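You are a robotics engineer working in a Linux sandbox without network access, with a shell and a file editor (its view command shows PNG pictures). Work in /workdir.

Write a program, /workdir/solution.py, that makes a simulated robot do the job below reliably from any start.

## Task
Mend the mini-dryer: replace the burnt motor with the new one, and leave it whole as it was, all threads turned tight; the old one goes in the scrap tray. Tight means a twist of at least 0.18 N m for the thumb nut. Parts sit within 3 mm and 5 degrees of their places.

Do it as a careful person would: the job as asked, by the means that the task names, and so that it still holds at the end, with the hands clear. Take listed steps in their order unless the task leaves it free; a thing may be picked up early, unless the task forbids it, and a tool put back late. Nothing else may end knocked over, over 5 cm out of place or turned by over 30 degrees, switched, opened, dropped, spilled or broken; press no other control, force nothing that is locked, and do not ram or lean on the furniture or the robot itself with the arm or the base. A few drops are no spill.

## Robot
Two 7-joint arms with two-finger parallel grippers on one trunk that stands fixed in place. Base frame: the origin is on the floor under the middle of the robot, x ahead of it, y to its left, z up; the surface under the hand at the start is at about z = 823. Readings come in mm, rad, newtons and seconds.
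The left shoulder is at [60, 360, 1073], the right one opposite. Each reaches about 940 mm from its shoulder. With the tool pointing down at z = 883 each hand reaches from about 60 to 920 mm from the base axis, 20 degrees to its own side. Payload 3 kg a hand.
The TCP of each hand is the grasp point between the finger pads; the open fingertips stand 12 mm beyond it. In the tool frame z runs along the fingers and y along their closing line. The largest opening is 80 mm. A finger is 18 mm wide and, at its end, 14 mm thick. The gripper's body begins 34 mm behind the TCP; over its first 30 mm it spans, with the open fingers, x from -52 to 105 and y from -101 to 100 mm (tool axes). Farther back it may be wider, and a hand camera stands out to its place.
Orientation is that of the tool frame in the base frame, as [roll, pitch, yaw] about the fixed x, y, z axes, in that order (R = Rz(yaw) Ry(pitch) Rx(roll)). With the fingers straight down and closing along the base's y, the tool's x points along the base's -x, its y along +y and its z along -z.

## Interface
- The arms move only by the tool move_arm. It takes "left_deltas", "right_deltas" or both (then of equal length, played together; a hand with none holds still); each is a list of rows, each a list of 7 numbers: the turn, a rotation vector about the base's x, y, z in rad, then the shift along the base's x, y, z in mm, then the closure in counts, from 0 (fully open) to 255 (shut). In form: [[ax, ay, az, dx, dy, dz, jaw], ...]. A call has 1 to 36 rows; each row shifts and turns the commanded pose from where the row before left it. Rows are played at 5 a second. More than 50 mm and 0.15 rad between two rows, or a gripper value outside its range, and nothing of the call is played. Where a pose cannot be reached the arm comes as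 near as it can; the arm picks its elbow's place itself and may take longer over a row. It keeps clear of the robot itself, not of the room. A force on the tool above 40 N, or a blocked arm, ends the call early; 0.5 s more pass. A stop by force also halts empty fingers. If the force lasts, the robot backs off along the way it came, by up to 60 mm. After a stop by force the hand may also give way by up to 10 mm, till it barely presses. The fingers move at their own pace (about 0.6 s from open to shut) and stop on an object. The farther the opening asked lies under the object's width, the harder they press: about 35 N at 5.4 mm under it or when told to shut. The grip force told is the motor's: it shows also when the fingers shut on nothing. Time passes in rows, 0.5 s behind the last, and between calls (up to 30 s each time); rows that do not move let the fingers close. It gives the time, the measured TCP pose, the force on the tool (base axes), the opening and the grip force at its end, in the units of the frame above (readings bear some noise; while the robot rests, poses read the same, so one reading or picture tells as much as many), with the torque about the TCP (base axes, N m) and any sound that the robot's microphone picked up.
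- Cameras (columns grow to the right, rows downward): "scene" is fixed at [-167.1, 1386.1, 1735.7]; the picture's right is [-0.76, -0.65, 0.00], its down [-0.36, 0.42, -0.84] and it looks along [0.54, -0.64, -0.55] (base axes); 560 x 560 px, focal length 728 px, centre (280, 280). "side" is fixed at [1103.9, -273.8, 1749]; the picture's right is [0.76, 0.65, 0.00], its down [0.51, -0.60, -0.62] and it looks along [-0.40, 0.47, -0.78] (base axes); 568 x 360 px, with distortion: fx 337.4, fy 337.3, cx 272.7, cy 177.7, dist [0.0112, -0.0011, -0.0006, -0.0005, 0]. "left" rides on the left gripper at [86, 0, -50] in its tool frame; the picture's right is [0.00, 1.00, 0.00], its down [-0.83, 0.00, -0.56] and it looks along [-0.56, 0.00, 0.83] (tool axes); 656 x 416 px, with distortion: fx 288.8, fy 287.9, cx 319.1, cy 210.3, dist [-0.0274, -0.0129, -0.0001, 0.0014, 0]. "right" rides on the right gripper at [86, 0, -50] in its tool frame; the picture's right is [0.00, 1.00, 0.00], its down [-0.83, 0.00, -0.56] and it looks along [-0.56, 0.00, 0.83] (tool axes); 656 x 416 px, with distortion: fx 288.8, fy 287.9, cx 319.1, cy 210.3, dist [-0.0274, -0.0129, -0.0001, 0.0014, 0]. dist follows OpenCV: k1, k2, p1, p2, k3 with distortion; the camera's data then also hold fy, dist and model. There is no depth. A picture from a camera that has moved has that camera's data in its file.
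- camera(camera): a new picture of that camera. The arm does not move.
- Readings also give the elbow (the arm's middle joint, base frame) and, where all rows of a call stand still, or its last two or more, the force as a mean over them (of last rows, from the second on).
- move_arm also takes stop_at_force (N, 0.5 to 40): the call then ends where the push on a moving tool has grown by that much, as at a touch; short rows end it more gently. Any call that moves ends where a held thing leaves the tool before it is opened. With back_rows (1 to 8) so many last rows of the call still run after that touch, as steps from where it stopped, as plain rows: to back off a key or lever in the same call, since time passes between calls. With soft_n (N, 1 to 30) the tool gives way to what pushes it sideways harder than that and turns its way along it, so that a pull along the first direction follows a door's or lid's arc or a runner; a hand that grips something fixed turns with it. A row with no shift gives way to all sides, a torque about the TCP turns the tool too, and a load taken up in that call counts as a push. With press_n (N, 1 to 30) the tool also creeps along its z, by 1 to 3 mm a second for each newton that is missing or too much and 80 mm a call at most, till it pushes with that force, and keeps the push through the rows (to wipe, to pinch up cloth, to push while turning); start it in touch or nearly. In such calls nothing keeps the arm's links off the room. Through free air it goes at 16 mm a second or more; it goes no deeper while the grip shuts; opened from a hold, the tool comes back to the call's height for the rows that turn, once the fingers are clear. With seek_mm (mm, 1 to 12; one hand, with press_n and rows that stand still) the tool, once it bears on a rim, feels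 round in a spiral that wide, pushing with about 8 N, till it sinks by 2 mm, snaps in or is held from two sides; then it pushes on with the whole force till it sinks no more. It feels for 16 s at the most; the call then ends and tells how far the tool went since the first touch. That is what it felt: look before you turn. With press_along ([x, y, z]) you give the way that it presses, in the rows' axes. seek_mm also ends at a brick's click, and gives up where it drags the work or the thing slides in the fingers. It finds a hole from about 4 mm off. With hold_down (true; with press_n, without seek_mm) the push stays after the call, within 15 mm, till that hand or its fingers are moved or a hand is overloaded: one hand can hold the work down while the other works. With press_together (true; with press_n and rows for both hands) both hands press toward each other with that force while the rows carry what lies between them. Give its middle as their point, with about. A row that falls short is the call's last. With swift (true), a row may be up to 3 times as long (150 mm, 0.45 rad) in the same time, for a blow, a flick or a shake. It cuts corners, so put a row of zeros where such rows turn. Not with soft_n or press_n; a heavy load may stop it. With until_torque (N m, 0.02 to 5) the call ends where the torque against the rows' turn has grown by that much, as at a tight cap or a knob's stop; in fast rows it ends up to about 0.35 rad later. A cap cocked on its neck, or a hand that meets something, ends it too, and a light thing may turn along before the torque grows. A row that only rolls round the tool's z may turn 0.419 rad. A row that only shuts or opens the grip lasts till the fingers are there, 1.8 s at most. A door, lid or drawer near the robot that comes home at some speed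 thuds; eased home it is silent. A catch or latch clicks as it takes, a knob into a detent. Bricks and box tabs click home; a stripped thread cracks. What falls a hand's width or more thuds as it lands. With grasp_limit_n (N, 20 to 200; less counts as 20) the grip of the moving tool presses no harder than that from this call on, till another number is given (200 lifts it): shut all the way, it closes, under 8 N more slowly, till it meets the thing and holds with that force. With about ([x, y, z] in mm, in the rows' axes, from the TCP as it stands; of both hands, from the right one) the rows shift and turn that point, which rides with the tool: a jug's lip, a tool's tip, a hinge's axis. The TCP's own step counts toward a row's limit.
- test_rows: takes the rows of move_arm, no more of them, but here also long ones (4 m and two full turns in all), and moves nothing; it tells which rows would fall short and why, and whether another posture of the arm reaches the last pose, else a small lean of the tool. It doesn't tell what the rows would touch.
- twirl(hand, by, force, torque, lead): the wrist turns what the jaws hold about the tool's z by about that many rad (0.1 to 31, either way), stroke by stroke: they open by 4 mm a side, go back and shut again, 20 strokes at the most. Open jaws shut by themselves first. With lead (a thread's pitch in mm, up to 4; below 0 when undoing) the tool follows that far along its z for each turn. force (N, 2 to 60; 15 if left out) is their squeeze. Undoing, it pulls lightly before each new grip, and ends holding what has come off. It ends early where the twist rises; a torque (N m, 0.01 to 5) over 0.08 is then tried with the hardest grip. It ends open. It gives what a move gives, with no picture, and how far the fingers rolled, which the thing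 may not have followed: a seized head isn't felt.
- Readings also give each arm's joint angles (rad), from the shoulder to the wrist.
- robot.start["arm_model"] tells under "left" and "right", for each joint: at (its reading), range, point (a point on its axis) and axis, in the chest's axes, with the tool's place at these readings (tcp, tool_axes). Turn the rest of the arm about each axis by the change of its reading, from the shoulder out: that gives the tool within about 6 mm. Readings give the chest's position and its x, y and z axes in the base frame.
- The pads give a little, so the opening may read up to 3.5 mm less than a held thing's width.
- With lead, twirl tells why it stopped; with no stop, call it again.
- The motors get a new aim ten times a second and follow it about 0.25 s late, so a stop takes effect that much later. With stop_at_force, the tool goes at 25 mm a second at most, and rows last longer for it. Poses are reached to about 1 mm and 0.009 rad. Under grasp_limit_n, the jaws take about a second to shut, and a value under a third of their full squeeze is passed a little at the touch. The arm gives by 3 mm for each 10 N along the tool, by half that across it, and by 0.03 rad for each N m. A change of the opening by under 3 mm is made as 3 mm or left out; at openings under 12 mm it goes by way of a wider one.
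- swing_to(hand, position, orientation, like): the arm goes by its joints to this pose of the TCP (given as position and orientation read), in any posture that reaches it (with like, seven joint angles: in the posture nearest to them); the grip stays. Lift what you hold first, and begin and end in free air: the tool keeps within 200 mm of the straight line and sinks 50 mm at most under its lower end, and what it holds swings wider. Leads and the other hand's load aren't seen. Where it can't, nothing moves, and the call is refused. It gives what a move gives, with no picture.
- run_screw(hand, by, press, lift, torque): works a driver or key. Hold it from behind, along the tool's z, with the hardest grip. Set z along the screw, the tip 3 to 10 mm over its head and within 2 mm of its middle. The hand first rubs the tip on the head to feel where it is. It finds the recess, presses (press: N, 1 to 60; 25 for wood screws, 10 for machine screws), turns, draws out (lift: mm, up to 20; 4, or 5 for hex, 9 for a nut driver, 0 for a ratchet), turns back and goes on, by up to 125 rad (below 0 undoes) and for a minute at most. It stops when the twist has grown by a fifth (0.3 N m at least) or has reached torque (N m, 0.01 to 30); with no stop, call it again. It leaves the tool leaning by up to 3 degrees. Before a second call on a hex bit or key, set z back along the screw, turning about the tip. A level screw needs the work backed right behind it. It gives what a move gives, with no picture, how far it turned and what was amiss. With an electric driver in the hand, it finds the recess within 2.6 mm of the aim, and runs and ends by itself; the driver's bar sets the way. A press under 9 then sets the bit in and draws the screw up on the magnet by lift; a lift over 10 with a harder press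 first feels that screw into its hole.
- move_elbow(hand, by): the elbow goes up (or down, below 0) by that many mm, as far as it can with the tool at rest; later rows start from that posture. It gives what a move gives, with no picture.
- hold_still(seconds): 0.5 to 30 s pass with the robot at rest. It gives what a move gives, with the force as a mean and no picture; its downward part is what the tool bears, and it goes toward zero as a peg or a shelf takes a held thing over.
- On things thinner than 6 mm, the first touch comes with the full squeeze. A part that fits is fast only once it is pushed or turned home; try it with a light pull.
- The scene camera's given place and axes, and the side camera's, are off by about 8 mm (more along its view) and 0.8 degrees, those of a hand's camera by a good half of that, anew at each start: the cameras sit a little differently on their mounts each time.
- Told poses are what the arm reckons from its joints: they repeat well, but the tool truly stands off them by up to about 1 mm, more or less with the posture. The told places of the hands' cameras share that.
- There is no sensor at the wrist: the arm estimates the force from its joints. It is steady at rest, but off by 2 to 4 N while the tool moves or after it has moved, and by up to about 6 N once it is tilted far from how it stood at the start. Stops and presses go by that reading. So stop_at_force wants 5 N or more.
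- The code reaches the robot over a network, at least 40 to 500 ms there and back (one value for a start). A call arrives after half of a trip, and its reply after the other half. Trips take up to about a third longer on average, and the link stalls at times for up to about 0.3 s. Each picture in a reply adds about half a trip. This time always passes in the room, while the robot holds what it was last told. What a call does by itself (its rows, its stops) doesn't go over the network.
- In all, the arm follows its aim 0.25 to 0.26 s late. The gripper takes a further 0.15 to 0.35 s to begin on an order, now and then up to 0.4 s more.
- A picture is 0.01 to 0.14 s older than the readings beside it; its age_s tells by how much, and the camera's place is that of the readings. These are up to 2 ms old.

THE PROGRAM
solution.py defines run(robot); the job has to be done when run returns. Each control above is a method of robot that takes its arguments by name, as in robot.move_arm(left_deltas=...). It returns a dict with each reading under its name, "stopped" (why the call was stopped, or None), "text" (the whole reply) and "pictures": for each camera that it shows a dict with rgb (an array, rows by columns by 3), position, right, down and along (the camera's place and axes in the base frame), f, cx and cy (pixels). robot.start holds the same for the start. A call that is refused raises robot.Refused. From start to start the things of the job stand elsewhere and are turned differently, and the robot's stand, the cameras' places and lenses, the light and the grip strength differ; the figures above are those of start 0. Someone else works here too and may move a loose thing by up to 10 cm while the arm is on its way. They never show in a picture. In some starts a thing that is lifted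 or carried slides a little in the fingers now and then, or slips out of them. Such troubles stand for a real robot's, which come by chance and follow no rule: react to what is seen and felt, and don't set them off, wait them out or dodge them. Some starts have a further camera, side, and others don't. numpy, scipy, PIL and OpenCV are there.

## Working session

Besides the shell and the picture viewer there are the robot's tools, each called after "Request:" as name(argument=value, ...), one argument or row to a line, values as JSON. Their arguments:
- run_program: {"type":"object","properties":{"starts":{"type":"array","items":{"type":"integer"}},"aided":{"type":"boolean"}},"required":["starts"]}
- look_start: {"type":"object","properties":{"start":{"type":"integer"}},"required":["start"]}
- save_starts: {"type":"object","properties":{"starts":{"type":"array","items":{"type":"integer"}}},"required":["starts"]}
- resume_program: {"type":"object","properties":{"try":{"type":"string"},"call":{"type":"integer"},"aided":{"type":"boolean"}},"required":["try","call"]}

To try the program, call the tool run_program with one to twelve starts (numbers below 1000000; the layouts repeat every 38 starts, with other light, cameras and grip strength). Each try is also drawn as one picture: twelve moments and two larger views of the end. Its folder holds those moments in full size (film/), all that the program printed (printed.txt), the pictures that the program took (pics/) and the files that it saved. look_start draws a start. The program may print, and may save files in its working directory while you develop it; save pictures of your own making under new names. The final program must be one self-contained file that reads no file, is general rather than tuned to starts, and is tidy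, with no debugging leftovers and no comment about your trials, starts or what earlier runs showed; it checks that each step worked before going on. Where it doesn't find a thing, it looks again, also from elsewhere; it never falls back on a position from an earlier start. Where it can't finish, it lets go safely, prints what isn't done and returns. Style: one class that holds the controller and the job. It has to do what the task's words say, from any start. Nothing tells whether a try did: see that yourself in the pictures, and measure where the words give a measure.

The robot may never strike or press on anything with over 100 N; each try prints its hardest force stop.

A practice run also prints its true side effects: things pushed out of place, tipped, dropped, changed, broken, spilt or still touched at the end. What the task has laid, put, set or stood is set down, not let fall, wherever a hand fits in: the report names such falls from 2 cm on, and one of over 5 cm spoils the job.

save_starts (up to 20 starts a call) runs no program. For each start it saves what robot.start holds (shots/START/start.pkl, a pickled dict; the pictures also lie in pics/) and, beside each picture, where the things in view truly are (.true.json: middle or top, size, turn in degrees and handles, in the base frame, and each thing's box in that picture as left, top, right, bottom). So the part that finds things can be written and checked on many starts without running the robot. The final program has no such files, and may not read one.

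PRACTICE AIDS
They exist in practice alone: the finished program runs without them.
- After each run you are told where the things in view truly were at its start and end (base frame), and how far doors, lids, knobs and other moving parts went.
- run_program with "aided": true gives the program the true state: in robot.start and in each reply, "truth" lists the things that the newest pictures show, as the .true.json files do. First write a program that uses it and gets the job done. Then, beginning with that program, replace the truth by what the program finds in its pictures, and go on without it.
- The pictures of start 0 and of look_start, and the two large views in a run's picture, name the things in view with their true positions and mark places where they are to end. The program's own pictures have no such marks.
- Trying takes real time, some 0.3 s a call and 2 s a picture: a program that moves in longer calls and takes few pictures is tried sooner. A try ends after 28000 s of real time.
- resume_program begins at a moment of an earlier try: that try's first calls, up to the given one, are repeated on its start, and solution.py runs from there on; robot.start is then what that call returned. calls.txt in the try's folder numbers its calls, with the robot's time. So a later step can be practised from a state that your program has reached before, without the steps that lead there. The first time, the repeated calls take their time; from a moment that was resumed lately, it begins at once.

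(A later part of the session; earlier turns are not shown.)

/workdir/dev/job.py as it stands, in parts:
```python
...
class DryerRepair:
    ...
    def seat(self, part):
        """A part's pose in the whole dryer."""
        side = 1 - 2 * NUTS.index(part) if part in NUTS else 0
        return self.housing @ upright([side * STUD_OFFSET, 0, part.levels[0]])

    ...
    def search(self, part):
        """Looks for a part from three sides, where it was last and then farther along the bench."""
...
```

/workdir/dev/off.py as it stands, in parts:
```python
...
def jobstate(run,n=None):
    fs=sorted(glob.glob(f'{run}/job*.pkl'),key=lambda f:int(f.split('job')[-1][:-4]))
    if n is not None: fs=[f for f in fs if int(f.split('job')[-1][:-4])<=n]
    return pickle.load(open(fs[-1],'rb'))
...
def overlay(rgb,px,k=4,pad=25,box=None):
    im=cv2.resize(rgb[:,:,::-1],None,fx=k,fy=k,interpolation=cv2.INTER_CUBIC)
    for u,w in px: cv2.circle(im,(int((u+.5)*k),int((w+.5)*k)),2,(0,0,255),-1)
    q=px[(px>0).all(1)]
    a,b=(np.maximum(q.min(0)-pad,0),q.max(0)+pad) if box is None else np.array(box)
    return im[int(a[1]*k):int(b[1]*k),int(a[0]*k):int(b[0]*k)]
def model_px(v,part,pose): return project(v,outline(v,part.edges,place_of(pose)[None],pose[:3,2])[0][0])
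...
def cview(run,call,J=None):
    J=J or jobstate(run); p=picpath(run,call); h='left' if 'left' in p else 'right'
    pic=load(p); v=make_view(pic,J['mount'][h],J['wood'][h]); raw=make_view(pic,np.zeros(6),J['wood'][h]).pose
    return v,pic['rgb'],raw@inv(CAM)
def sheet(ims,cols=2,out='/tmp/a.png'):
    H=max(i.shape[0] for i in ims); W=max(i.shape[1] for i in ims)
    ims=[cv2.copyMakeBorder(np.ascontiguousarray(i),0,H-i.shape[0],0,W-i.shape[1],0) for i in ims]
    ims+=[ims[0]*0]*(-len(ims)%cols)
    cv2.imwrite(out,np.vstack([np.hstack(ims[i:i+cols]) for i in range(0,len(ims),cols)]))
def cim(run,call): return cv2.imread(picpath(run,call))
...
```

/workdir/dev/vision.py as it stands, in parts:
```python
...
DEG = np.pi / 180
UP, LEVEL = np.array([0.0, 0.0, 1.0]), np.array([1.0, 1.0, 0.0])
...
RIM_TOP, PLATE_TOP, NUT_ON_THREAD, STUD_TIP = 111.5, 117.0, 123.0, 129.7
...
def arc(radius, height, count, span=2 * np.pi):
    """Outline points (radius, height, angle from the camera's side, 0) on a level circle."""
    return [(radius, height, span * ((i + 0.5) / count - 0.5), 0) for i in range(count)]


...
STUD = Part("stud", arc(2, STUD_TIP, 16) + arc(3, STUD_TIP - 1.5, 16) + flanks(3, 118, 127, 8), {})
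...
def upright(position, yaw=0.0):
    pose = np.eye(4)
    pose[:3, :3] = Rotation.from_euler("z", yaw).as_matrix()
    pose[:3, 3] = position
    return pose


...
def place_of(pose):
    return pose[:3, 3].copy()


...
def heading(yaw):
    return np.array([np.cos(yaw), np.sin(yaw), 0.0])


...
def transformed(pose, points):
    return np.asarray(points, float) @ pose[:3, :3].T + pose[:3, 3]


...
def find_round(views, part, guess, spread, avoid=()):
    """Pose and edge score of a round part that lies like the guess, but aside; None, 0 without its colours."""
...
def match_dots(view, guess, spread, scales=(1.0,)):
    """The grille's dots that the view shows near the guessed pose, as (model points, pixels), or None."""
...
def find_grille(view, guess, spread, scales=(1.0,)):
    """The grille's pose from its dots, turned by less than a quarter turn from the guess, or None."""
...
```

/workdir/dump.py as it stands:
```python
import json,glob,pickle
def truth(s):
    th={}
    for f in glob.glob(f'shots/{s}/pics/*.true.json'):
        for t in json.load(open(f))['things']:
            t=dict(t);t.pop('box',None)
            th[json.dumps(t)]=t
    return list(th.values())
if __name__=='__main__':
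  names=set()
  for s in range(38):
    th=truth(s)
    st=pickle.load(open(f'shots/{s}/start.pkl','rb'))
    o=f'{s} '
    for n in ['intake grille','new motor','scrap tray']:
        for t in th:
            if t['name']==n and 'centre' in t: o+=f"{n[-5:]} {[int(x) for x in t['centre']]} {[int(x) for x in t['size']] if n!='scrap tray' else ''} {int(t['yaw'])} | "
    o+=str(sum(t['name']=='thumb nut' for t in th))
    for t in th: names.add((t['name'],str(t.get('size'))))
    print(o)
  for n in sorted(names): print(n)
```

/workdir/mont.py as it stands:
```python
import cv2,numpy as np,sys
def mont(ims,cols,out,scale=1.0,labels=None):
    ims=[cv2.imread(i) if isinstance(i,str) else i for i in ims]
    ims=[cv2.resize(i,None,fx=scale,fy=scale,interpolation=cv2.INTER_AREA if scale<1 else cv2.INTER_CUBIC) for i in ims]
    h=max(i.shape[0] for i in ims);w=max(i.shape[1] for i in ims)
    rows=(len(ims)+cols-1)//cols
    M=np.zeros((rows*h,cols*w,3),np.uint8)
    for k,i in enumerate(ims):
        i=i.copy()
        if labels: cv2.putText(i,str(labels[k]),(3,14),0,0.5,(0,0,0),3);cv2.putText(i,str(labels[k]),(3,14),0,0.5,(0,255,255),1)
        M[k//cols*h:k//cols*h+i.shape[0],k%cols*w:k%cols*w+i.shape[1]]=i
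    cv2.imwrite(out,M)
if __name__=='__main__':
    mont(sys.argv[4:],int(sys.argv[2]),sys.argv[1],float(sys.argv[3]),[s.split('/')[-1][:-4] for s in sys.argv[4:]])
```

```bash
cd /workdir && cat > dev/ins.py <<'E'
import re,glob,sys
for d in sys.argv[1:]:
    print(d); seat=None
    for l in open(d+'/log.txt'):
        if '== put_on' in l and 'nut' in l: print(' ',l.strip()[:50])
        m=re.search(r'find_seat\(v,\w+ thumb nut\) -> <(\S+) (\S+) (\S+)',l)
        if m: seat=[float(x) for x in m.groups()]; n=l.split()[0]
        m=re.search(r'find_held\(\w+ thumb nut,.* -> (.*)',l)
        if m: h=m.group(1)
        m=re.search(r'find_round\(stud.*,(\S+)\)$',l)
        if m: sc=m.group(1)
        m=re.search(r'gap (\S+) .*, (\S+)\] ',l)
        if m: gap,q7=m.groups()
        m=re.search(r'held_pose\(left\) -> <(\S+) (\S+) (\S+) y(\S+)',l)
        if m and seat:
            p=[float(x) for x in m.groups()]
            print('   ',n,seat[:2],sc,'d',[round(a-b,1) for a,b in zip(p,seat)],'yaw',p[3],gap,q7,h); seat=None
E
python3 dev/ins.py runs/022_start141 runs/022_start135 runs/022_start118; cat dev/off.py
```

```text
runs/022_start141
  283 995s == put_on(first thumb nut) real 945
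  300 1029s == put_on(first thumb nut) real 966
    328 [727.6, 77.2] 0.36 d [0.5, 0.4, 13.4] yaw 149.8 26.4 -3.2 (<-0.2 0.0 14.3 y0.0 t0.0>,0.47)
    339 [727.7, 77.6] 0.37 d [0.1, -0.4, 13.4] yaw 149.9 26.4 -3.2 (<-0.2 0.0 14.3 y-0.0 t0.1>,0.50)
    348 [728.1, 77.3] 0.37 d [1.0, 0.0, 13.1] yaw 149.7 26.4 -3.2 (<-0.2 0.0 14.5 y-0.0 t0.1>,0.49)
    355 [727.7, 77.4] 0.35 d [0.8, 1.4, 14.1] yaw 150.2 26.2 -3.2 (<-0.1 0.0 14.4 y-0.0 t0.3>,0.47)
    370 [727.7, 77.3] 0.37 d [-1.0, 0.7, 12.2] yaw 150.2 26.2 -3.2 (<-0.1 0.0 15.4 y-0.0 t0.3>,0.49)
    379 [728.2, 77.5] 0.32 d [-0.5, -1.2, 13.3] yaw 149.9 26.2 -3.2 (<-0.1 0.0 15.3 y-0.0 t0.3>,0.51)
    388 [727.7, 77.5] 0.35 d [1.2, -0.9, 13.6] yaw 150.1 26.2 -3.2 (<-0.1 0.0 15.1 y-0.0 t0.3>,0.50)
    397 [727.9, 77.3] 0.34 d [2.0, 0.0, 12.8] yaw 149.8 26.2 -3.2 (<-0.1 0.0 15.7 y-0.0 t0.3>,0.51)
    410 [727.9, 77.6] 0.33 d [1.5, 0.7, 13.1] yaw 150.1 26.2 -3.2 (<-0.1 0.0 15.4 y-0.0 t0.3>,0.51)
    425 [727.9, 77.5] 0.35 d [-0.7, 1.6, 12.4] yaw 149.7 26.2 -3.2 (<-0.1 0.0 15.2 y-0.0 t0.3>,0.51)
    432 [727.9, 77.4] 0.34 d [-1.5, 1.0, 11.5] yaw 150.0 26.2 -3.1 (<-0.1 0.0 15.2 y-0.0 t0.3>,0.51)
    441 [728.1, 77.5] 0.35 d [-1.7, -0.9, 13.1] yaw 150.0 26.2 -3.1 (<-0.1 0.0 15.5 y-0.0 t0.3>,0.51)
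    448 [727.9, 77.7] 0.33 d [-0.3, -2.3, 12.8] yaw 150.0 26.2 -3.1 (<-0.1 0.0 15.6 y-0.0 t0.3>,0.52)
    455 [727.9, 77.4] 0.37 d [1.3, -1.4, 13.2] yaw 150.0 26.2 -3.1 (<-0.1 0.0 15.3 y-0.0 t0.3>,0.51)
  465 1334s == put_on(first thumb nut) real 1301
    483 [725.5, 79.2] 0.38 d [0.5, 0.1, 5.9] yaw 165.1 26.4 -2.9 (<-0.2 0.0 15.3 y-0.0 t0.0>,0.50)
  499 1549s == put_on(second thumb nut) real 1555
    518 [667.6, -50.7] 0.41 d [0.3, -0.1, 6.3] yaw 150.1 26.4 -2.9 (<0.0 0.0 14.4 y-0.0 t0.2>,0.47)
runs/022_start135
  305 989s == put_on(first thumb nut) real 1008
    324 [719.3, 207.3] 0.40 d [0.1, 0.3, 12.0] yaw -75.1 26.6 -1.0 (<0.2 0.0 14.9 y-0.0 t0.4>,0.55)
    331 [719.3, 207.3] 0.39 d [0.2, 0.1, 11.9] yaw -75.1 26.6 -1.0 (<0.2 0.0 15.2 y-0.0 t0.4>,0.52)
    340 [719.3, 206.9] 0.40 d [1.3, -0.7, 13.6] yaw -74.9 26.6 -1.0 (<0.2 0.0 14.8 y-0.0 t0.4>,0.52)
    355 [719.1, 207.2] 0.41 d [0.3, 0.8, 11.4] yaw -75.0 26.6 -1.0 (<0.2 0.0 15.0 y-0.0 t0.5>,0.54)
    362 [719.2, 207.5] 0.41 d [-0.5, 1.0, 6.3] yaw -75.0 26.6 -1.0 (<0.2 0.0 15.0 y-0.0 t0.5>,0.51)
  378 1255s == put_on(second thumb nut) real 1304
    399 [691.0, 61.9] 0.33 d [-0.1, 0.4, 12.0] yaw -59.7 27.0 -0.6 (<-0.0 0.0 14.4 y0.0 t0.2>,0.51)
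    408 [691.2, 62.0] 0.35 d [-0.6, 0.4, 11.1] yaw -59.8 27.0 -0.6 (<-0.0 0.0 14.6 y0.0 t0.2>,0.52)
    421 [690.5, 62.8] 0.32 d [0.5, 0.1, 11.0] yaw -60.1 27.0 -0.6 (<-0.0 0.0 14.7 y0.0 t0.2>,0.51)
    428 [691.2, 61.8] 0.32 d [0.0, 0.7, 11.4] yaw -60.1 27.0 -0.6 (<-0.0 0.0 14.7 y0.0 t0.2>,0.52)
    435 [691.0, 61.6] 0.33 d [-0.9, 0.5, 11.2] yaw -60.3 27.0 -0.6 (<-0.0 0.0 14.2 y0.0 t0.3>,0.49)
    450 [690.7, 62.6] 0.33 d [-0.5, -0.5, 11.2] yaw -60.3 27.0 -0.6 (<-0.0 0.0 14.8 y0.0 t0.3>,0.51)
    457 [690.6, 62.4] 0.37 d [0.6, -1.0, 12.5] yaw -59.8 27.0 -0.6 (<-0.0 0.0 14.4 y0.0 t0.3>,0.51)
    466 [690.8, 62.5] 0.33 d [1.6, 0.4, 12.9] yaw -59.8 27.0 -0.6 (<-0.0 0.0 14.2 y0.0 t0.3>,0.51)
    481 [690.9, 62.1] 0.27 d [0.6, 0.8, 11.9] yaw -60.3 27.0 -0.6 (<-0.0 0.0 14.3 y0.0 t0.3>,0.51)
    490 [691.3, 61.6] 0.31 d [-0.3, 1.1, 6.3] yaw -60.2 27.0 -0.6 (<0.0 0.0 14.0 y0.0 t0.3>,0.50)
runs/022_start118
  319 993s == put_on(first thumb nut) real 968
    338 [793.7, 277.1] 0.33 d [-0.2, 0.1, 11.9] yaw -44.9 27.2 -0.6 (<-0.1 0.0 14.7 y0.0 t0.4>,0.54)
    345 [793.7, 276.9] 0.35 d [-0.3, 0.5, 12.1] yaw -44.9 27.2 -0.6 (<-0.1 0.0 14.6 y0.0 t0.4>,0.52)
    352 [793.2, 277.3] 0.31 d [0.0, 0.2, 11.1] yaw -44.9 27.2 -0.6 (<-0.1 0.0 15.0 y0.0 t0.4>,0.52)
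    367 [793.4, 277.0] 0.28 d [-0.1, 0.6, 11.7] yaw -45.0 27.2 -0.6 (<-0.1 0.0 14.6 y0.0 t0.4>,0.53)
    374 [793.6, 277.4] 0.36 d [-0.8, 0.5, 6.3] yaw -45.0 27.2 -0.6 (<-0.1 0.0 14.6 y0.0 t0.4>,0.53)
  390 1255s == put_on(second thumb nut) real 1262
    410 [794.3, 129.7] 0.32 d [-0.6, -0.1, 12.4] yaw -45.0 26.4 -0.4 (<0.1 0.0 13.4 y-0.0 t0.4>,0.47)
    417 [794.2, 129.7] 0.28 d [0.0, 0.0, 12.3] yaw -45.0 26.4 -0.4 (<0.1 0.0 13.8 y-0.0 t0.4>,0.49)
    432 [794.2, 129.7] 0.31 d [0.8, -0.1, 13.1] yaw -45.0 26.4 -0.4 (<0.1 0.0 13.7 y-0.0 t0.4>,0.48)
    443 [794.3, 129.6] 0.30 d [0.0, 0.6, 12.1] yaw -45.0 26.4 -0.4 (<0.1 0.0 13.5 y-0.0 t0.4>,0.46)
    452 [794.0, 129.6] 0.30 d [-0.9, 0.6, 6.4] yaw -44.9 26.4 -0.4 (<0.1 0.0 13.5 y-0.0 t0.4>,0.46)
import sys,glob,json,time,pickle; sys.path[:0]=['/workdir/dev','/workdir']
from vision import *
from vw import load
from dump import truth
from mont import mont
np.set_printoptions(precision=2,suppress=True,linewidth=200)
def tr(s,n): return [t for t in truth(s) if t['name']==n][0]
def wd(s,h='left'): return wood_tone(load(f'shots/{s}/pics/000_{h}.png')['rgb'])
CAM=np.eye(4); CAM[:3,:3]=np.array([[0,1,0],[-.8268,0,-.5625],[-.5625,0,.8268]]).T; CAM[:3,3]=[86.4,0,-50.5]
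def jobstate(run,n=None):
    fs=sorted(glob.glob(f'{run}/job*.pkl'),key=lambda f:int(f.split('job')[-1][:-4]))
    if n is not None: fs=[f for f in fs if int(f.split('job')[-1][:-4])<=n]
    return pickle.load(open(fs[-1],'rb'))
def rview(run,n,J=None):
    J=J or jobstate(run); p=glob.glob(f'{run}/pics/{n:03d}_*.png')[0]; h='left' if 'left' in p else 'right'
    pic=load(p); v=make_view(pic,J['mount'][h],J['wood'][h]); raw=make_view(pic,np.zeros(6),J['wood'][h]).pose
    return v,pic['rgb'],raw@inv(CAM)
def overlay(rgb,px,k=4,pad=25,box=None):
    im=cv2.resize(rgb[:,:,::-1],None,fx=k,fy=k,interpolation=cv2.INTER_CUBIC)
    for u,w in px: cv2.circle(im,(int((u+.5)*k),int((w+.5)*k)),2,(0,0,255),-1)
    q=px[(px>0).all(1)]
    a,b=(np.maximum(q.min(0)-pad,0),q.max(0)+pad) if box is None else np.array(box)
    return im[int(a[1]*k):int(b[1]*k),int(a[0]*k):int(b[0]*k)]
def model_px(v,part,pose): return project(v,outline(v,part.edges,place_of(pose)[None],pose[:3,2])[0][0])
def mapim(J):
    F=J['free']; H=(~F[1:]).sum(0)
    im=cv2.applyColorMap((H*42).astype(np.uint8),cv2.COLORMAP_JET); im[F[0]]=255
    for y in(360,-360): im[np.abs(norm(MAP_CELLS[...,:2]-[60,y],axis=-1)-790)<2.5]=0
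    for k,s in J['spots'].items():
        im[disc(place_of(s),{'i':30,'a':20,'b':16}.get(k[0],8))]=(200,0,200)
    return im[50:185,50:350]
def picpath(run,call):
    cs=[int(l.split()[0]) for l in open(f'{run}/calls.txt') if 'camera' in l]
    ps=sorted((p for p in glob.glob(f'{run}/pics/*.png') if '/000_' not in p),key=lambda p:int(p.split('/')[-1].split('_')[0]))
    return ps[cs.index(call)]
def cview(run,call,J=None):
    J=J or jobstate(run); p=picpath(run,call); h='left' if 'left' in p else 'right'
    pic=load(p); v=make_view(pic,J['mount'][h],J['wood'][h]); raw=make_view(pic,np.zeros(6),J['wood'][h]).pose
    return v,pic['rgb'],raw@inv(CAM)
def sheet(ims,cols=2,out='/tmp/a.png'):
    H=max(i.shape[0] for i in ims); W=max(i.shape[1] for i in ims)
    ims=[cv2.copyMakeBorder(np.ascontiguousarray(i),0,H-i.shape[0],0,W-i.shape[1],0) for i in ims]
    ims+=[ims[0]*0]*(-len(ims)%cols)
    cv2.imwrite(out,np.vstack([np.hstack(ims[i:i+cols]) for i in range(0,len(ims),cols)]))
def cim(run,call): return cv2.imread(picpath(run,call))
def cams(run,lo,hi): return [c for c in [int(l.split()[0]) for l in open(f'{run}/calls.txt') if 'camera' in l] if lo<=c<=hi]
import types as _ty
def _reg():
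    m=_ty.ModuleType('solution'); m.__dict__.update(globals()); sys.modules['solution']=m
_reg()
```

```bash
cd /workdir && cat > /tmp/v.py <<'E'
exec(open('/workdir/dev/off.py').read())
ims=[]
for r,c,xy in(('141',328,(727.6,77.2)),('141',483,(725.5,79.2)),('135',324,(719.3,207.3)),('135',399,(691,61.9)),('118',338,(793.7,277.1)),('118',410,(794.3,129.7))):
    run='runs/022_start'+r; J=jobstate(run,c); v,rgb,tool=cview(run,c,J)
    px=model_px(v,STUD,upright([*xy,J['bench']])); m=px.mean(0)
    ims.append(overlay(rgb,px,k=7,box=[m-[28,26],m+[28,34]]))
    print(J['mount']['left'][:3],J['mount']['left'][3:]/DEG,J['bench'])
sheet(ims,3)
cv2.imwrite('/tmp/b.png',cim('runs/022_start141',328))
E
python3 /tmp/v.py
```

```text
[ 2.72 -2.91  8.2 ] [0.41 0.33 0.13] 825.2383563141575
[ 2.72 -2.91  8.2 ] [0.41 0.33 0.13] 825.2383563141575
[ 2.66 -4.23 -2.48] [-0.18 -0.06 -0.18] 829.7773891336461
[ 2.66 -4.23 -2.48] [-0.18 -0.06 -0.18] 829.7773891336461
[-1.15 -1.7   2.26] [-0.25  0.33 -0.6 ] 830.494319412392
[-1.15 -1.7   2.26] [-0.25  0.33 -0.6 ] 830.494319412392
```

View /tmp/a.png

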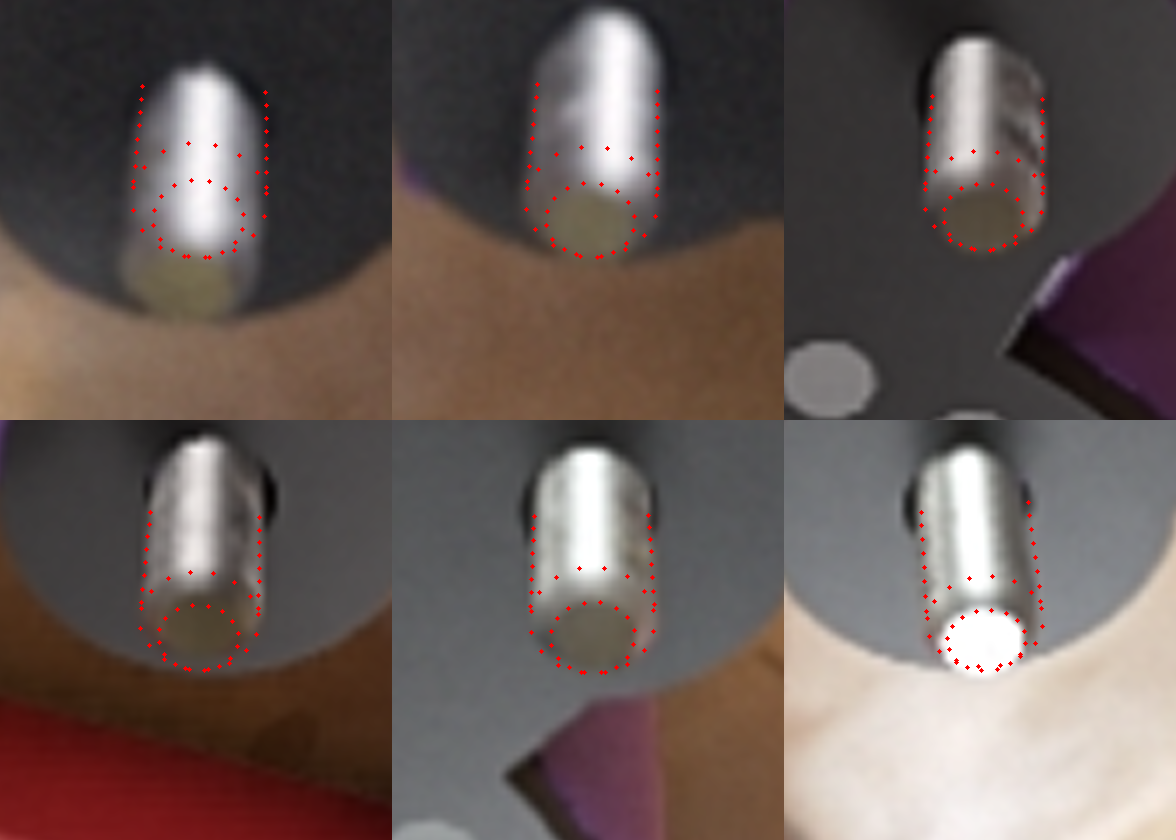

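View /tmp/b.png

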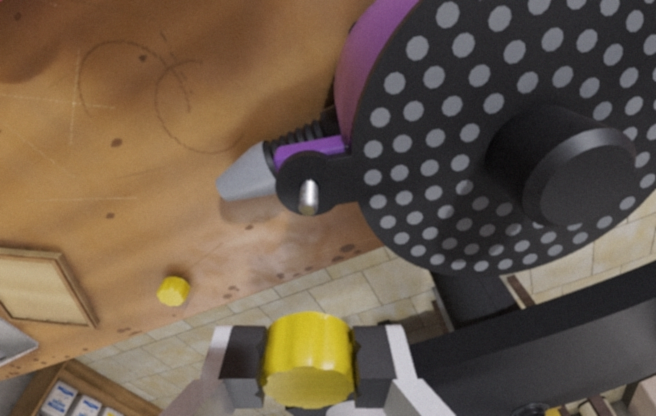

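```bash
cd /workdir && cat > /tmp/s.py <<'E'
import re,glob,sys
exec(open('/workdir/dev/off.py').read())
rows=[]
for d in sorted(glob.glob('runs/016*')+glob.glob('runs/019*')+glob.glob('runs/022*')):
    seat=None; first=True
    for l in open(d+'/log.txt'):
        if '== put_on' in l: first=True
        m=re.search(r'find_round\(\w+ thumb nut,.*-> \(<(\S+) (\S+) (\S+)',l)
        if m: nutc=(int(l.split()[0]),[float(x) for x in m.groups()])
        m=re.search(r'find_seat\(v,(\w+) thumb nut\) -> <(\S+) (\S+) (\S+) y(\S+)',l)
        if m: which=m.group(1); seat=[float(x) for x in m.groups()[1:]]; n=int(l.split()[0])
        m=re.search(r'held_pose\(left\) -> <(\S+) (\S+) (\S+) y(\S+)',l)
        if m and seat:
            p=[float(x) for x in m.groups()]
            rows.append(dict(run=d,call=n,seat=np.array(seat),p=np.array(p),first=first,which=which,nutc=nutc)); seat=None; first=False
pickle.dump(rows,open('/tmp/rows.pkl','wb'))
S2=STUD._replace(edges=STUD.edges+arc(3,PLATE_TOP,12,2.6))
for r in rows:
    e=r['p'][:3]-r['seat'][:3]; y=r['p'][3]*DEG; ax=np.array([heading(y),heading(y+np.pi/2)]); ok=e[2]<9
    if not (r['first'] or ok): continue
    J=jobstate(r['run'],r['call']); v,rgb,tool=cview(r['run'],r['call'],J)
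    sd=1 if r['which']=='first' else -1
    g=upright(r['seat'][:3]-12*UP-sd*74*heading(r['seat'][3]*DEG),r['seat'][3]*DEG)
    G=find_grille(v,g,7); md=match_dots(v,g,7)
    p2,s2=find_round([v],S2,upright([*r['seat'][:2],J['bench']]),6)
    print(r['run'][-7:],r['call'],'F' if r['first'] else ' ','ok' if ok else '--',int(r['p'][3]),np.round(ax@e,1),'base',np.round(ax@(place_of(p2)-r['seat'][:3]),1),'dots',None if G is None else (len(md[0]),np.round(ax@(transformed(G,[sd*74,0,0])-r['seat'][:3]),1).tolist(),round(float(transformed(G,[sd*74,0,0])[2]-g[2,3]),1)))
E
python3 /tmp/s.py
```

```text
start40 319 F ok -180 [-0.3 -0.3] base [-0.3  0. ] dots (60, [-0.6, 0.6], -0.1)
start40 350 F ok 164 [ 0.2 -0.3] base [-0.2  0. ] dots (33, [-0.8, 0.3], 0.1)
start46 400 F ok -134 [-0.4 -0.2] base [-0.  -0.2] dots (57, [-0.4, 1.0], 0.3)
start46 427 F ok 180 [-0.4  0.4] base [-0.4  0. ] dots (51, [-0.7, 0.5], -0.1)
start68 401 F ok -90 [-0.5  0.3] base [-0.3 -0.1] dots (53, [-0.0, -0.1], -0.0)
start68 428 F ok -105 [-0.9 -0.2] base [-0.4  0. ] dots (18, [-0.2, 0.9], -0.0)
start69 427 F ok -134 [-0.  -0.4] base [-0.7  0.1] dots (70, [-0.8, -0.3], -0.1)
start69 458 F ok 75 [-0.1 -0. ] base [-0.3 -0. ] dots (57, [-0.5, -0.1], 0.2)
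start77 419 F ok -150 [-0.9 -0.4] base [-0.2 -0.1] dots (78, [-0.8, 0.0], 0.1)
start77 454 F ok 74 [-0.4 -0.1] base [-0.2 -0.1] dots (58, [0.3, -0.6], -0.3)
start77 509 F ok 74 [-0.2  0.3] base [-0.1 -0. ] dots (58, [-0.1, -0.7], 0.1)
start77 564 F ok 75 [-0.5  0.3] base [-0.3 -0. ] dots (48, [-0.1, -0.7], -0.1)
start79 313 F ok 179 [0. 0.] base [-0.3  0. ] dots (62, [-0.2, -0.2], 0.0)
start79 342 F ok -149 [-0.2  0.4] base [-0.1  0. ] dots (39, [0.5, -0.1], -0.0)
start81 310 F ok -134 [-0.1 -0.4] base [-0.4  0. ] dots (72, [0.1, 0.2], 0.0)
start81 345 F ok 60 [-0.2 -0.2] base [-0.3 -0.1] dots (76, [0.7, -0.4], -0.0)
start82 319 F ok -60 [-0.7 -0. ] base [-0.1  0.1] dots (66, [0.6, 0.8], -0.4)
start82 346 F ok 150 [-0.3 -0.1] base [-0.5 -0.3] dots (75, [-0.9, -1.1], 0.0)
start83 320 F ok 150 [-0.8  0.2] base [-0.7  0.1] dots (30, [-1.2, 0.7], 0.2)
start83 356 F ok -164 [-0.1 -0.3] base [-0.4  0.1] dots (66, [-0.3, 0.6], -0.3)
start85 330 F ok 75 [-1.1 -0.1] base [-0.4  0. ] dots (20, [-0.7, 0.0], -0.3)
start85 358 F ok -75 [-0.2 -0.3] base [-0.1  0. ] dots (38, [0.5, 0.3], 0.0)
start87 312 F ok -120 [-0.1  0.1] base [-0.3 -0. ] dots (57, [-0.2, -0.8], 0.2)
start87 345 F ok 165 [0.5 0.4] base [-0.4  0.1] dots (69, [0.1, -0.3], -0.3)
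start90 298 F -- -45 [-0.   0.4] base [2.9 0.5] dots (58, [3.1, 0.1], -0.1)
start90 311   ok -45 [-0.3  0.3] base [-1.1  0.2] dots (59, [-0.7, -0.3], -0.2)
start90 338 F ok -120 [-0.1  0.3] base [-0.4  0.1] dots (31, [-0.6, 0.7], -0.2)
start92 313 F ok 179 [-0.3 -0. ] base [-0.4 -0. ] dots (68, [-1.0, -0.1], 0.1)
start92 348 F ok -120 [0.3 0.3] base [-0.1  0.1] dots (33, [-0.1, -0.7], -0.2)
start93 324 F ok 74 [-0.5  0.2] base [-0.6 -0.1] dots (23, [-0.7, -0.2], 0.1)
start93 356 F ok -149 [-0.2 -0.3] base [-0.3 -0. ] dots (38, [-0.1, -0.2], -0.1)
start94 315 F ok -149 [-0.5 -0.1] base [-0.2  0.1] dots (63, [-0.3, 0.3], -0.1)
start94 342 F ok -150 [-0.4 -0.3] base [-0.3 -0.2] dots (37, [-0.8, 0.4], -0.1)
start95 335 F ok -179 [0.2 0.1] base [-0.2  0.1] dots (72, [-0.2, 0.1], 0.2)
start95 390 F -- 60 [ 0.1 -0.2] base [-0.1  0. ] dots (58, [0.7, 0.2], -0.0)
start95 426   ok 60 [-1.3  0.7] base [-0.3 -0. ] dots (59, [0.3, 0.2], 0.2)
tart118 338 F -- -44 [-0.2 -0.1] base [-0.3  0. ] dots (53, [0.3, -0.2], 0.0)
tart118 374   ok -45 [-0.9 -0.2] base [-0.1 -0. ] dots (54, [0.7, -0.5], -0.2)
tart118 410 F -- -45 [-0.4 -0.5] base [-0.1 -0. ] dots (42, [0.5, -0.3], 0.1)
tart118 452   ok -44 [-1.1 -0.2] base [-0.1  0. ] dots (41, [0.5, -0.2], -0.0)
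tart134 325 F ok 164 [-0.2 -0.1] base [-0.3 -0. ] dots (64, [-0.7, 0.3], 0.2)
tart134 360 F ok 60 [-0.6  0.1] base [-0.3 -0. ] dots (59, [-0.5, -0.2], -0.1)
tart135 324 F -- -75 [-0.3  0.2] base [-0. -0.] dots (58, [0.7, -0.5], -0.3)
tart135 362   ok -75 [-1.1 -0.2] base [-0.1 -0. ] dots (59, [0.6, -0.6], -0.2)
tart135 399 F -- -59 [-0.4  0.1] base [-1.  0.] dots (42, [-0.5, 0.3], 0.1)
tart135 490   ok -60 [-1.1  0.3] base [-1. -0.] dots (41, [-0.6, 0.2], 0.2)
tart138 330 F ok -135 [ 0.1 -0.3] base [-0.3 -0. ] dots (62, [0.0, 0.1], 0.4)
tart138 361 F ok -90 [-0.5 -0.3] base [-0.3 -0. ] dots (28, [0.2, 0.3], 0.1)
tart139 372 F ok -134 [ 0.1 -0.8] base [-0.1  0. ] dots (64, [-0.6, -0.6], 0.5)
tart139 399 F ok 150 [-0.4  0. ] base [-0.1 -0. ] dots (71, [0.3, -0.8], -0.3)
tart140 337 F ok 180 [ 0.1 -0.2] base [-0.2  0. ] dots (81, [-0.7, 0.5], 0.1)
tart140 365 F ok 149 [-0.   0.4] base [-0.3  0. ] dots (70, [-0.7, -0.2], 0.2)
tart141 328 F -- 149 [-0.2 -0.6] base [ 3.  -0.5] dots (53, [2.4, -0.3], 0.4)
tart141 483 F ok 165 [-0.5 -0.2] base [-0.2  0.1] dots (68, [-0.7, 0.4], 0.0)
tart141 518 F ok 150 [-0.3 -0.1] base [-0.3  0. ] dots (60, [0.2, 0.4], 0.2)
tart142 329 F ok -164 [-0.3 -0.2] base [-0.3 -0. ] dots (61, [0.3, 0.0], 0.3)
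tart142 366 F ok 165 [0.2 0.3] base [-0.3  0. ] dots (54, [0.5, 0.1], -0.3)
tart143 304 F ok -165 [-0.2 -0.3] base [-0.4  0.1] dots (65, [-0.2, -0.4], 0.1)
tart143 331 F ok 149 [ 0.4 -0.1] base [-0.3  0. ] dots (79, [-0.2, -0.2], 0.0)
tart146 325 F ok 165 [-0.3  0.1] base [-0.3 -0. ] dots (61, [-0.6, -0.4], 0.0)
tart146 352 F ok -90 [-0.8 -0.4] base [-0.7 -0. ] dots (22, [-0.5, 0.6], 0.3)
tart147 358 F ok -149 [-1.  -0.2] base [-0.1  0.1] dots (82, [-0.9, 0.1], 0.3)
tart147 385 F ok -120 [0. 0.] base [-0.1  0.1] dots (44, [-0.3, 0.4], -0.2)
tart148 332 F -- -60 [-0.   0.4] base [3.4 0.3] dots (66, [3.7, 0.9], -0.1)
tart148 339   ok -59 [-0.3  0.2] base [-0.5  0. ] dots (67, [-0.1, 0.3], 0.2)
tart148 366 F ok -165 [0.1 0.3] base [-0.3  0.1] dots (41, [-0.5, 0.3], 0.2)
```

```bash
cd /workdir && for s in 140 147; do grep -v 'held_pose\|None,0.00' runs/022_start$s/log.txt | grep -B5 -A9 '!!' | sed 's/ q\[[^]]*\]//; s/ M\[[^]]*\]//' | cut -c1-200; echo; done
```

```text
249 918s   . move_arm l p[660.2, 260.1, 843.9] F[1.7, 0.9, 1.5] gap 67.7 0.0 
253 924s   . move_arm l p[659.1, 259.2, 843.9] F[1.9, 1.1, 0.6] gap 55.3 20.8 
254 926s   . move_arm l p[659.1, 259.0, 858.7] F[0.8, 2.4, 0.1] gap 55.3 20.5 
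254 926s setting_grip(left,<706.4 55.3 912.3 y69.0 t0.0>) -> Grip(26,left,204,-0)
255 931s   . move_arm l p[675.0, 191.5, 920.9] F[-0.2, 2.1, -0.5] gap 45.9 0.0 stopped in row 9 (left hand): the held thing left the tool; the commanded pose is now the measured one
255 931s !! put_on: the air filter slipped out of the fingers
257 938s == put_on(air filter) real 939
257 938s == search(air filter) real 939
258 940s   . move_arm l p[629.9, 520.0, 1183.3] F[1.7, 0.9, 0.7] gap 80.1 0.1 
267 956s find_round(air filter,<675.1 191.5 827.3 y177.5 t0.0>,130,()) -> (<673.5 197.9 827.3 y177.5 t0.0>,0.65)
267 956s find_tumbled(air filter,..,()) -> (<673.1 198.1 827.9 y-0.0 t1.4>,0.65)
267 956s note(air filter,<673.5 197.9 827.3 y177.5 t0.0>) -> None
270 974s   . move_arm l p[673.8, 197.8, 929.2] F[0.5, 2.5, 1.4] gap 68.0 0.0 
272 976s find_round(air filter,<673.5 197.9 827.3 y177.5 t0.0>,7,()) -> (<673.8 197.8 827.3 y177.5 t0.0>,0.64)
272 976s note(air filter,<673.8 197.8 827.3 y177.5 t0.0>) -> None

233 857s   . move_arm l p[645.6, 495.3, 884.7] F[-0.3, -0.5, 1.2] gap 47.8 0.1 
235 861s   . move_arm l p[645.6, 495.3, 884.7] F[0.4, -0.8, 1.2] gap 25.7 37.3 
236 862s   . move_arm l p[645.4, 495.4, 898.9] F[-0.3, -1.0, -2.8] gap 25.7 37.0 
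236 862s setting_grip(left,<731.9 164.6 846.6 y119.6 t0.0>) -> Grip(26,left,165,0)
237 864s   . move_arm l p[645.6, 494.1, 941.0] F[-0.5, -1.4, 0.5] gap 0.0 28.8 stopped in row 3 (left hand): the held thing left the tool; the commanded pose is now the measured one
237 864s !! put_on: the new motor slipped out of the fingers
239 871s == put_on(new motor) real 824
239 871s == search(new motor) real 824
240 873s   . move_arm l p[630.3, 519.9, 1182.8] F[-0.5, -1.5, 0.2] gap 79.9 0.0 
249 888s find_round(new motor,<645.6 494.1 846.6 y-134.9 t0.0>,130,([676.21, -52.81, 815.57])) -> (<640.9 496.4 846.6 y-134.9 t0.0>,0.12)
249 888s find_round(new motor,<645.6 494.1 858.6 y-134.9 t0.0>,130,([676.21, -52.81, 815.57])) -> (<643.5 489.3 858.6 y-134.9 t0.0>,0.06)
249 888s find_round(new motor,<645.6 494.1 819.6 y-134.9 t0.0>,130,([676.21, -52.81, 815.57])) -> (<645.0 495.3 819.6 y-134.9 t0.0>,0.44)
249 888s find_round(new motor,<645.6 494.1 811.6 y-134.9 t0.0>,130,([676.21, -52.81, 815.57])) -> (<645.3 495.1 811.6 y-134.9 t0.0>,0.34)
249 888s find_tumbled(new motor,..,([676.21, -52.81, 815.57])) -> (<644.5 495.8 818.1 y-0.0 t0.8>,0.44)
249 888s note(new motor,<645.0 495.3 819.6 y-134.9 t0.0>) -> None
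--
280 975s   . move_arm l p[796.4, 484.3, 828.7] F[-0.9, -1.7, 1.4] gap 67.8 0.1 
282 978s   . move_arm l p[796.3, 484.3, 828.8] F[-0.9, -1.8, 1.4] gap 57.5 17.1 
283 979s   . move_arm l p[796.3, 484.3, 842.0] F[-0.7, -2.1, -0.3] gap 57.5 17.7 
283 979s setting_grip(left,<731.5 164.5 896.6 y119.6 t0.0>) -> Grip(26,left,165,0)
284 984s   . move_arm l p[779.6, 398.8, 880.2] F[-0.5, -0.8, 1.6] gap 47.8 0.1 stopped in row 9 (left hand): the held thing left the tool; the commanded pose is now the measured one
284 984s !! put_on: the air filter slipped out of the fingers
286 992s == put_on(air filter) real 928
286 992s == search(air filter) real 928
287 994s   . move_arm l p[629.8, 520.3, 1183.4] F[-0.2, -0.5, 0.2] gap 79.4 0.0 
296 1010s find_round(air filter,<779.7 398.8 811.6 y-172.6 t0.0>,130,()) -> (<778.3 403.0 811.6 y-172.6 t0.0>,0.42)
296 1010s find_tumbled(air filter,..,()) -> (<779.5 405.2 822.5 y0.0 t1.6>,0.67)
296 1010s note(air filter,<779.5 405.2 822.5 y-0.0 t0.0>) -> None
299 1026s   . move_arm l p[780.0, 405.5, 922.7] F[0.6, -1.4, 1.3] gap 68.3 0.0 
301 1028s find_round(air filter,<779.5 405.2 822.5 y-0.0 t0.0>,7,()) -> (<778.3 404.7 822.5 y-0.0 t0.0>,0.70)
301 1028s note(air filter,<778.3 404.7 822.5 y-0.0 t0.0>) -> None
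```

```bash
cd /workdir && grep 'find_tray\|set_down\|== \|setting_grip' runs/022_start146/log.txt | uniq | cut -c1-150 | head -60
```

```text
0 0s == find_dryer() real 0
92 144s == survey() real 95
131 204s find_tray(811.45) -> <714.9 -113.2 815.4 y23.6 t0.0>
131 204s find_tray(811.45) -> <713.9 -108.4 815.4 y22.9 t0.0>
131 204s find_tray(811.45) -> <715.2 -107.7 815.4 y22.6 t0.0>
131 204s find_tray(811.45) -> <707.4 -110.0 815.4 y23.2 t0.0>
131 204s find_tray(811.45) -> <709.5 -114.4 815.4 y24.0 t0.0>
131 204s find_tray(811.45) -> <708.8 -105.6 815.4 y26.6 t0.0>
131 204s find_tray(811.45) -> <711.8 -118.1 815.4 y23.2 t0.0>
131 204s find_tray(811.45) -> <710.2 -117.1 815.4 y23.2 t0.0>
131 204s find_tray(811.45) -> <709.9 -115.8 815.4 y24.0 t0.0>
131 204s == lay_out() real 135
131 204s == take_off(first thumb nut) real 137
142 408s setting_grip(left,<764.0 12.0 811.4 y-0.0 t0.0>) -> Grip(25,left,150,-0)
148 432s set_down(left,<764.0 12.0 811.4 y-0.0 t0.0>) -> True
148 432s == take_off(second thumb nut) real 405
160 624s setting_grip(left,<620.0 300.0 811.4 y-0.0 t0.0>) -> Grip(24,left,75,-0)
165 645s set_down(left,<620.0 300.0 811.4 y-0.0 t0.0>) -> True
165 645s == take_off(intake grille) real 666
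174 668s setting_grip(left,<804.0 324.0 811.4 y90.0 t0.0>) -> Grip(26,left,180,-0)
179 688s set_down(left,<804.0 324.0 811.4 y90.0 t0.0>) -> True
179 688s == take_off(air filter) real 697
190 708s setting_grip(left,<644.0 -4.0 811.4 y-0.0 t0.0>) -> Grip(12,left,195,-0)
195 726s set_down(left,<644.0 -4.0 811.4 y-0.0 t0.0>) -> True
195 726s == scrap_motor() real 725
200 737s find_tray(811.45) -> <711.3 -118.9 815.4 y23.6 t0.0>
210 759s setting_grip(left,<700.0 -108.0 815.4 y-0.0 t0.0>) -> Grip(23,left,195,-0)
215 784s set_down(left,<700.0 -108.0 815.4 y-0.0 t0.0>) -> True
220 794s find_tray(811.45) -> <710.9 -118.9 815.4 y24.0 t0.0>
220 794s == put_on(new motor) real 772
220 794s == search(new motor) real 772
245 851s setting_grip(left,<699.6 144.6 846.4 y83.9 t0.0>) -> Grip(24,left,399,0)
254 884s == put_on(air filter) real 847
264 905s setting_grip(left,<699.3 144.1 896.4 y83.9 t0.0>) -> Grip(24,left,399,0)
281 940s == put_on(intake grille) real 889
291 964s setting_grip(left,<699.6 144.2 916.4 y83.9 t0.0>) -> Grip(26,left,174,0)
306 1000s == put_on(first thumb nut) real 934
321 1025s setting_grip(left,<707.8 218.2 928.4 y83.9 t0.0>) -> Grip(26,left,165,-0)
333 1205s == put_on(second thumb nut) real 1192
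348 1233s setting_grip(left,<691.6 71.0 928.4 y83.7 t0.0>) -> Grip(25,left,270,0)
368 1422s == tighten(first thumb nut) real 1468
406 1486s == tighten(second thumb nut) real 1536
440 1544s == check_dryer() real 1602
460 1569s == put_dryer_back() real 1625
```

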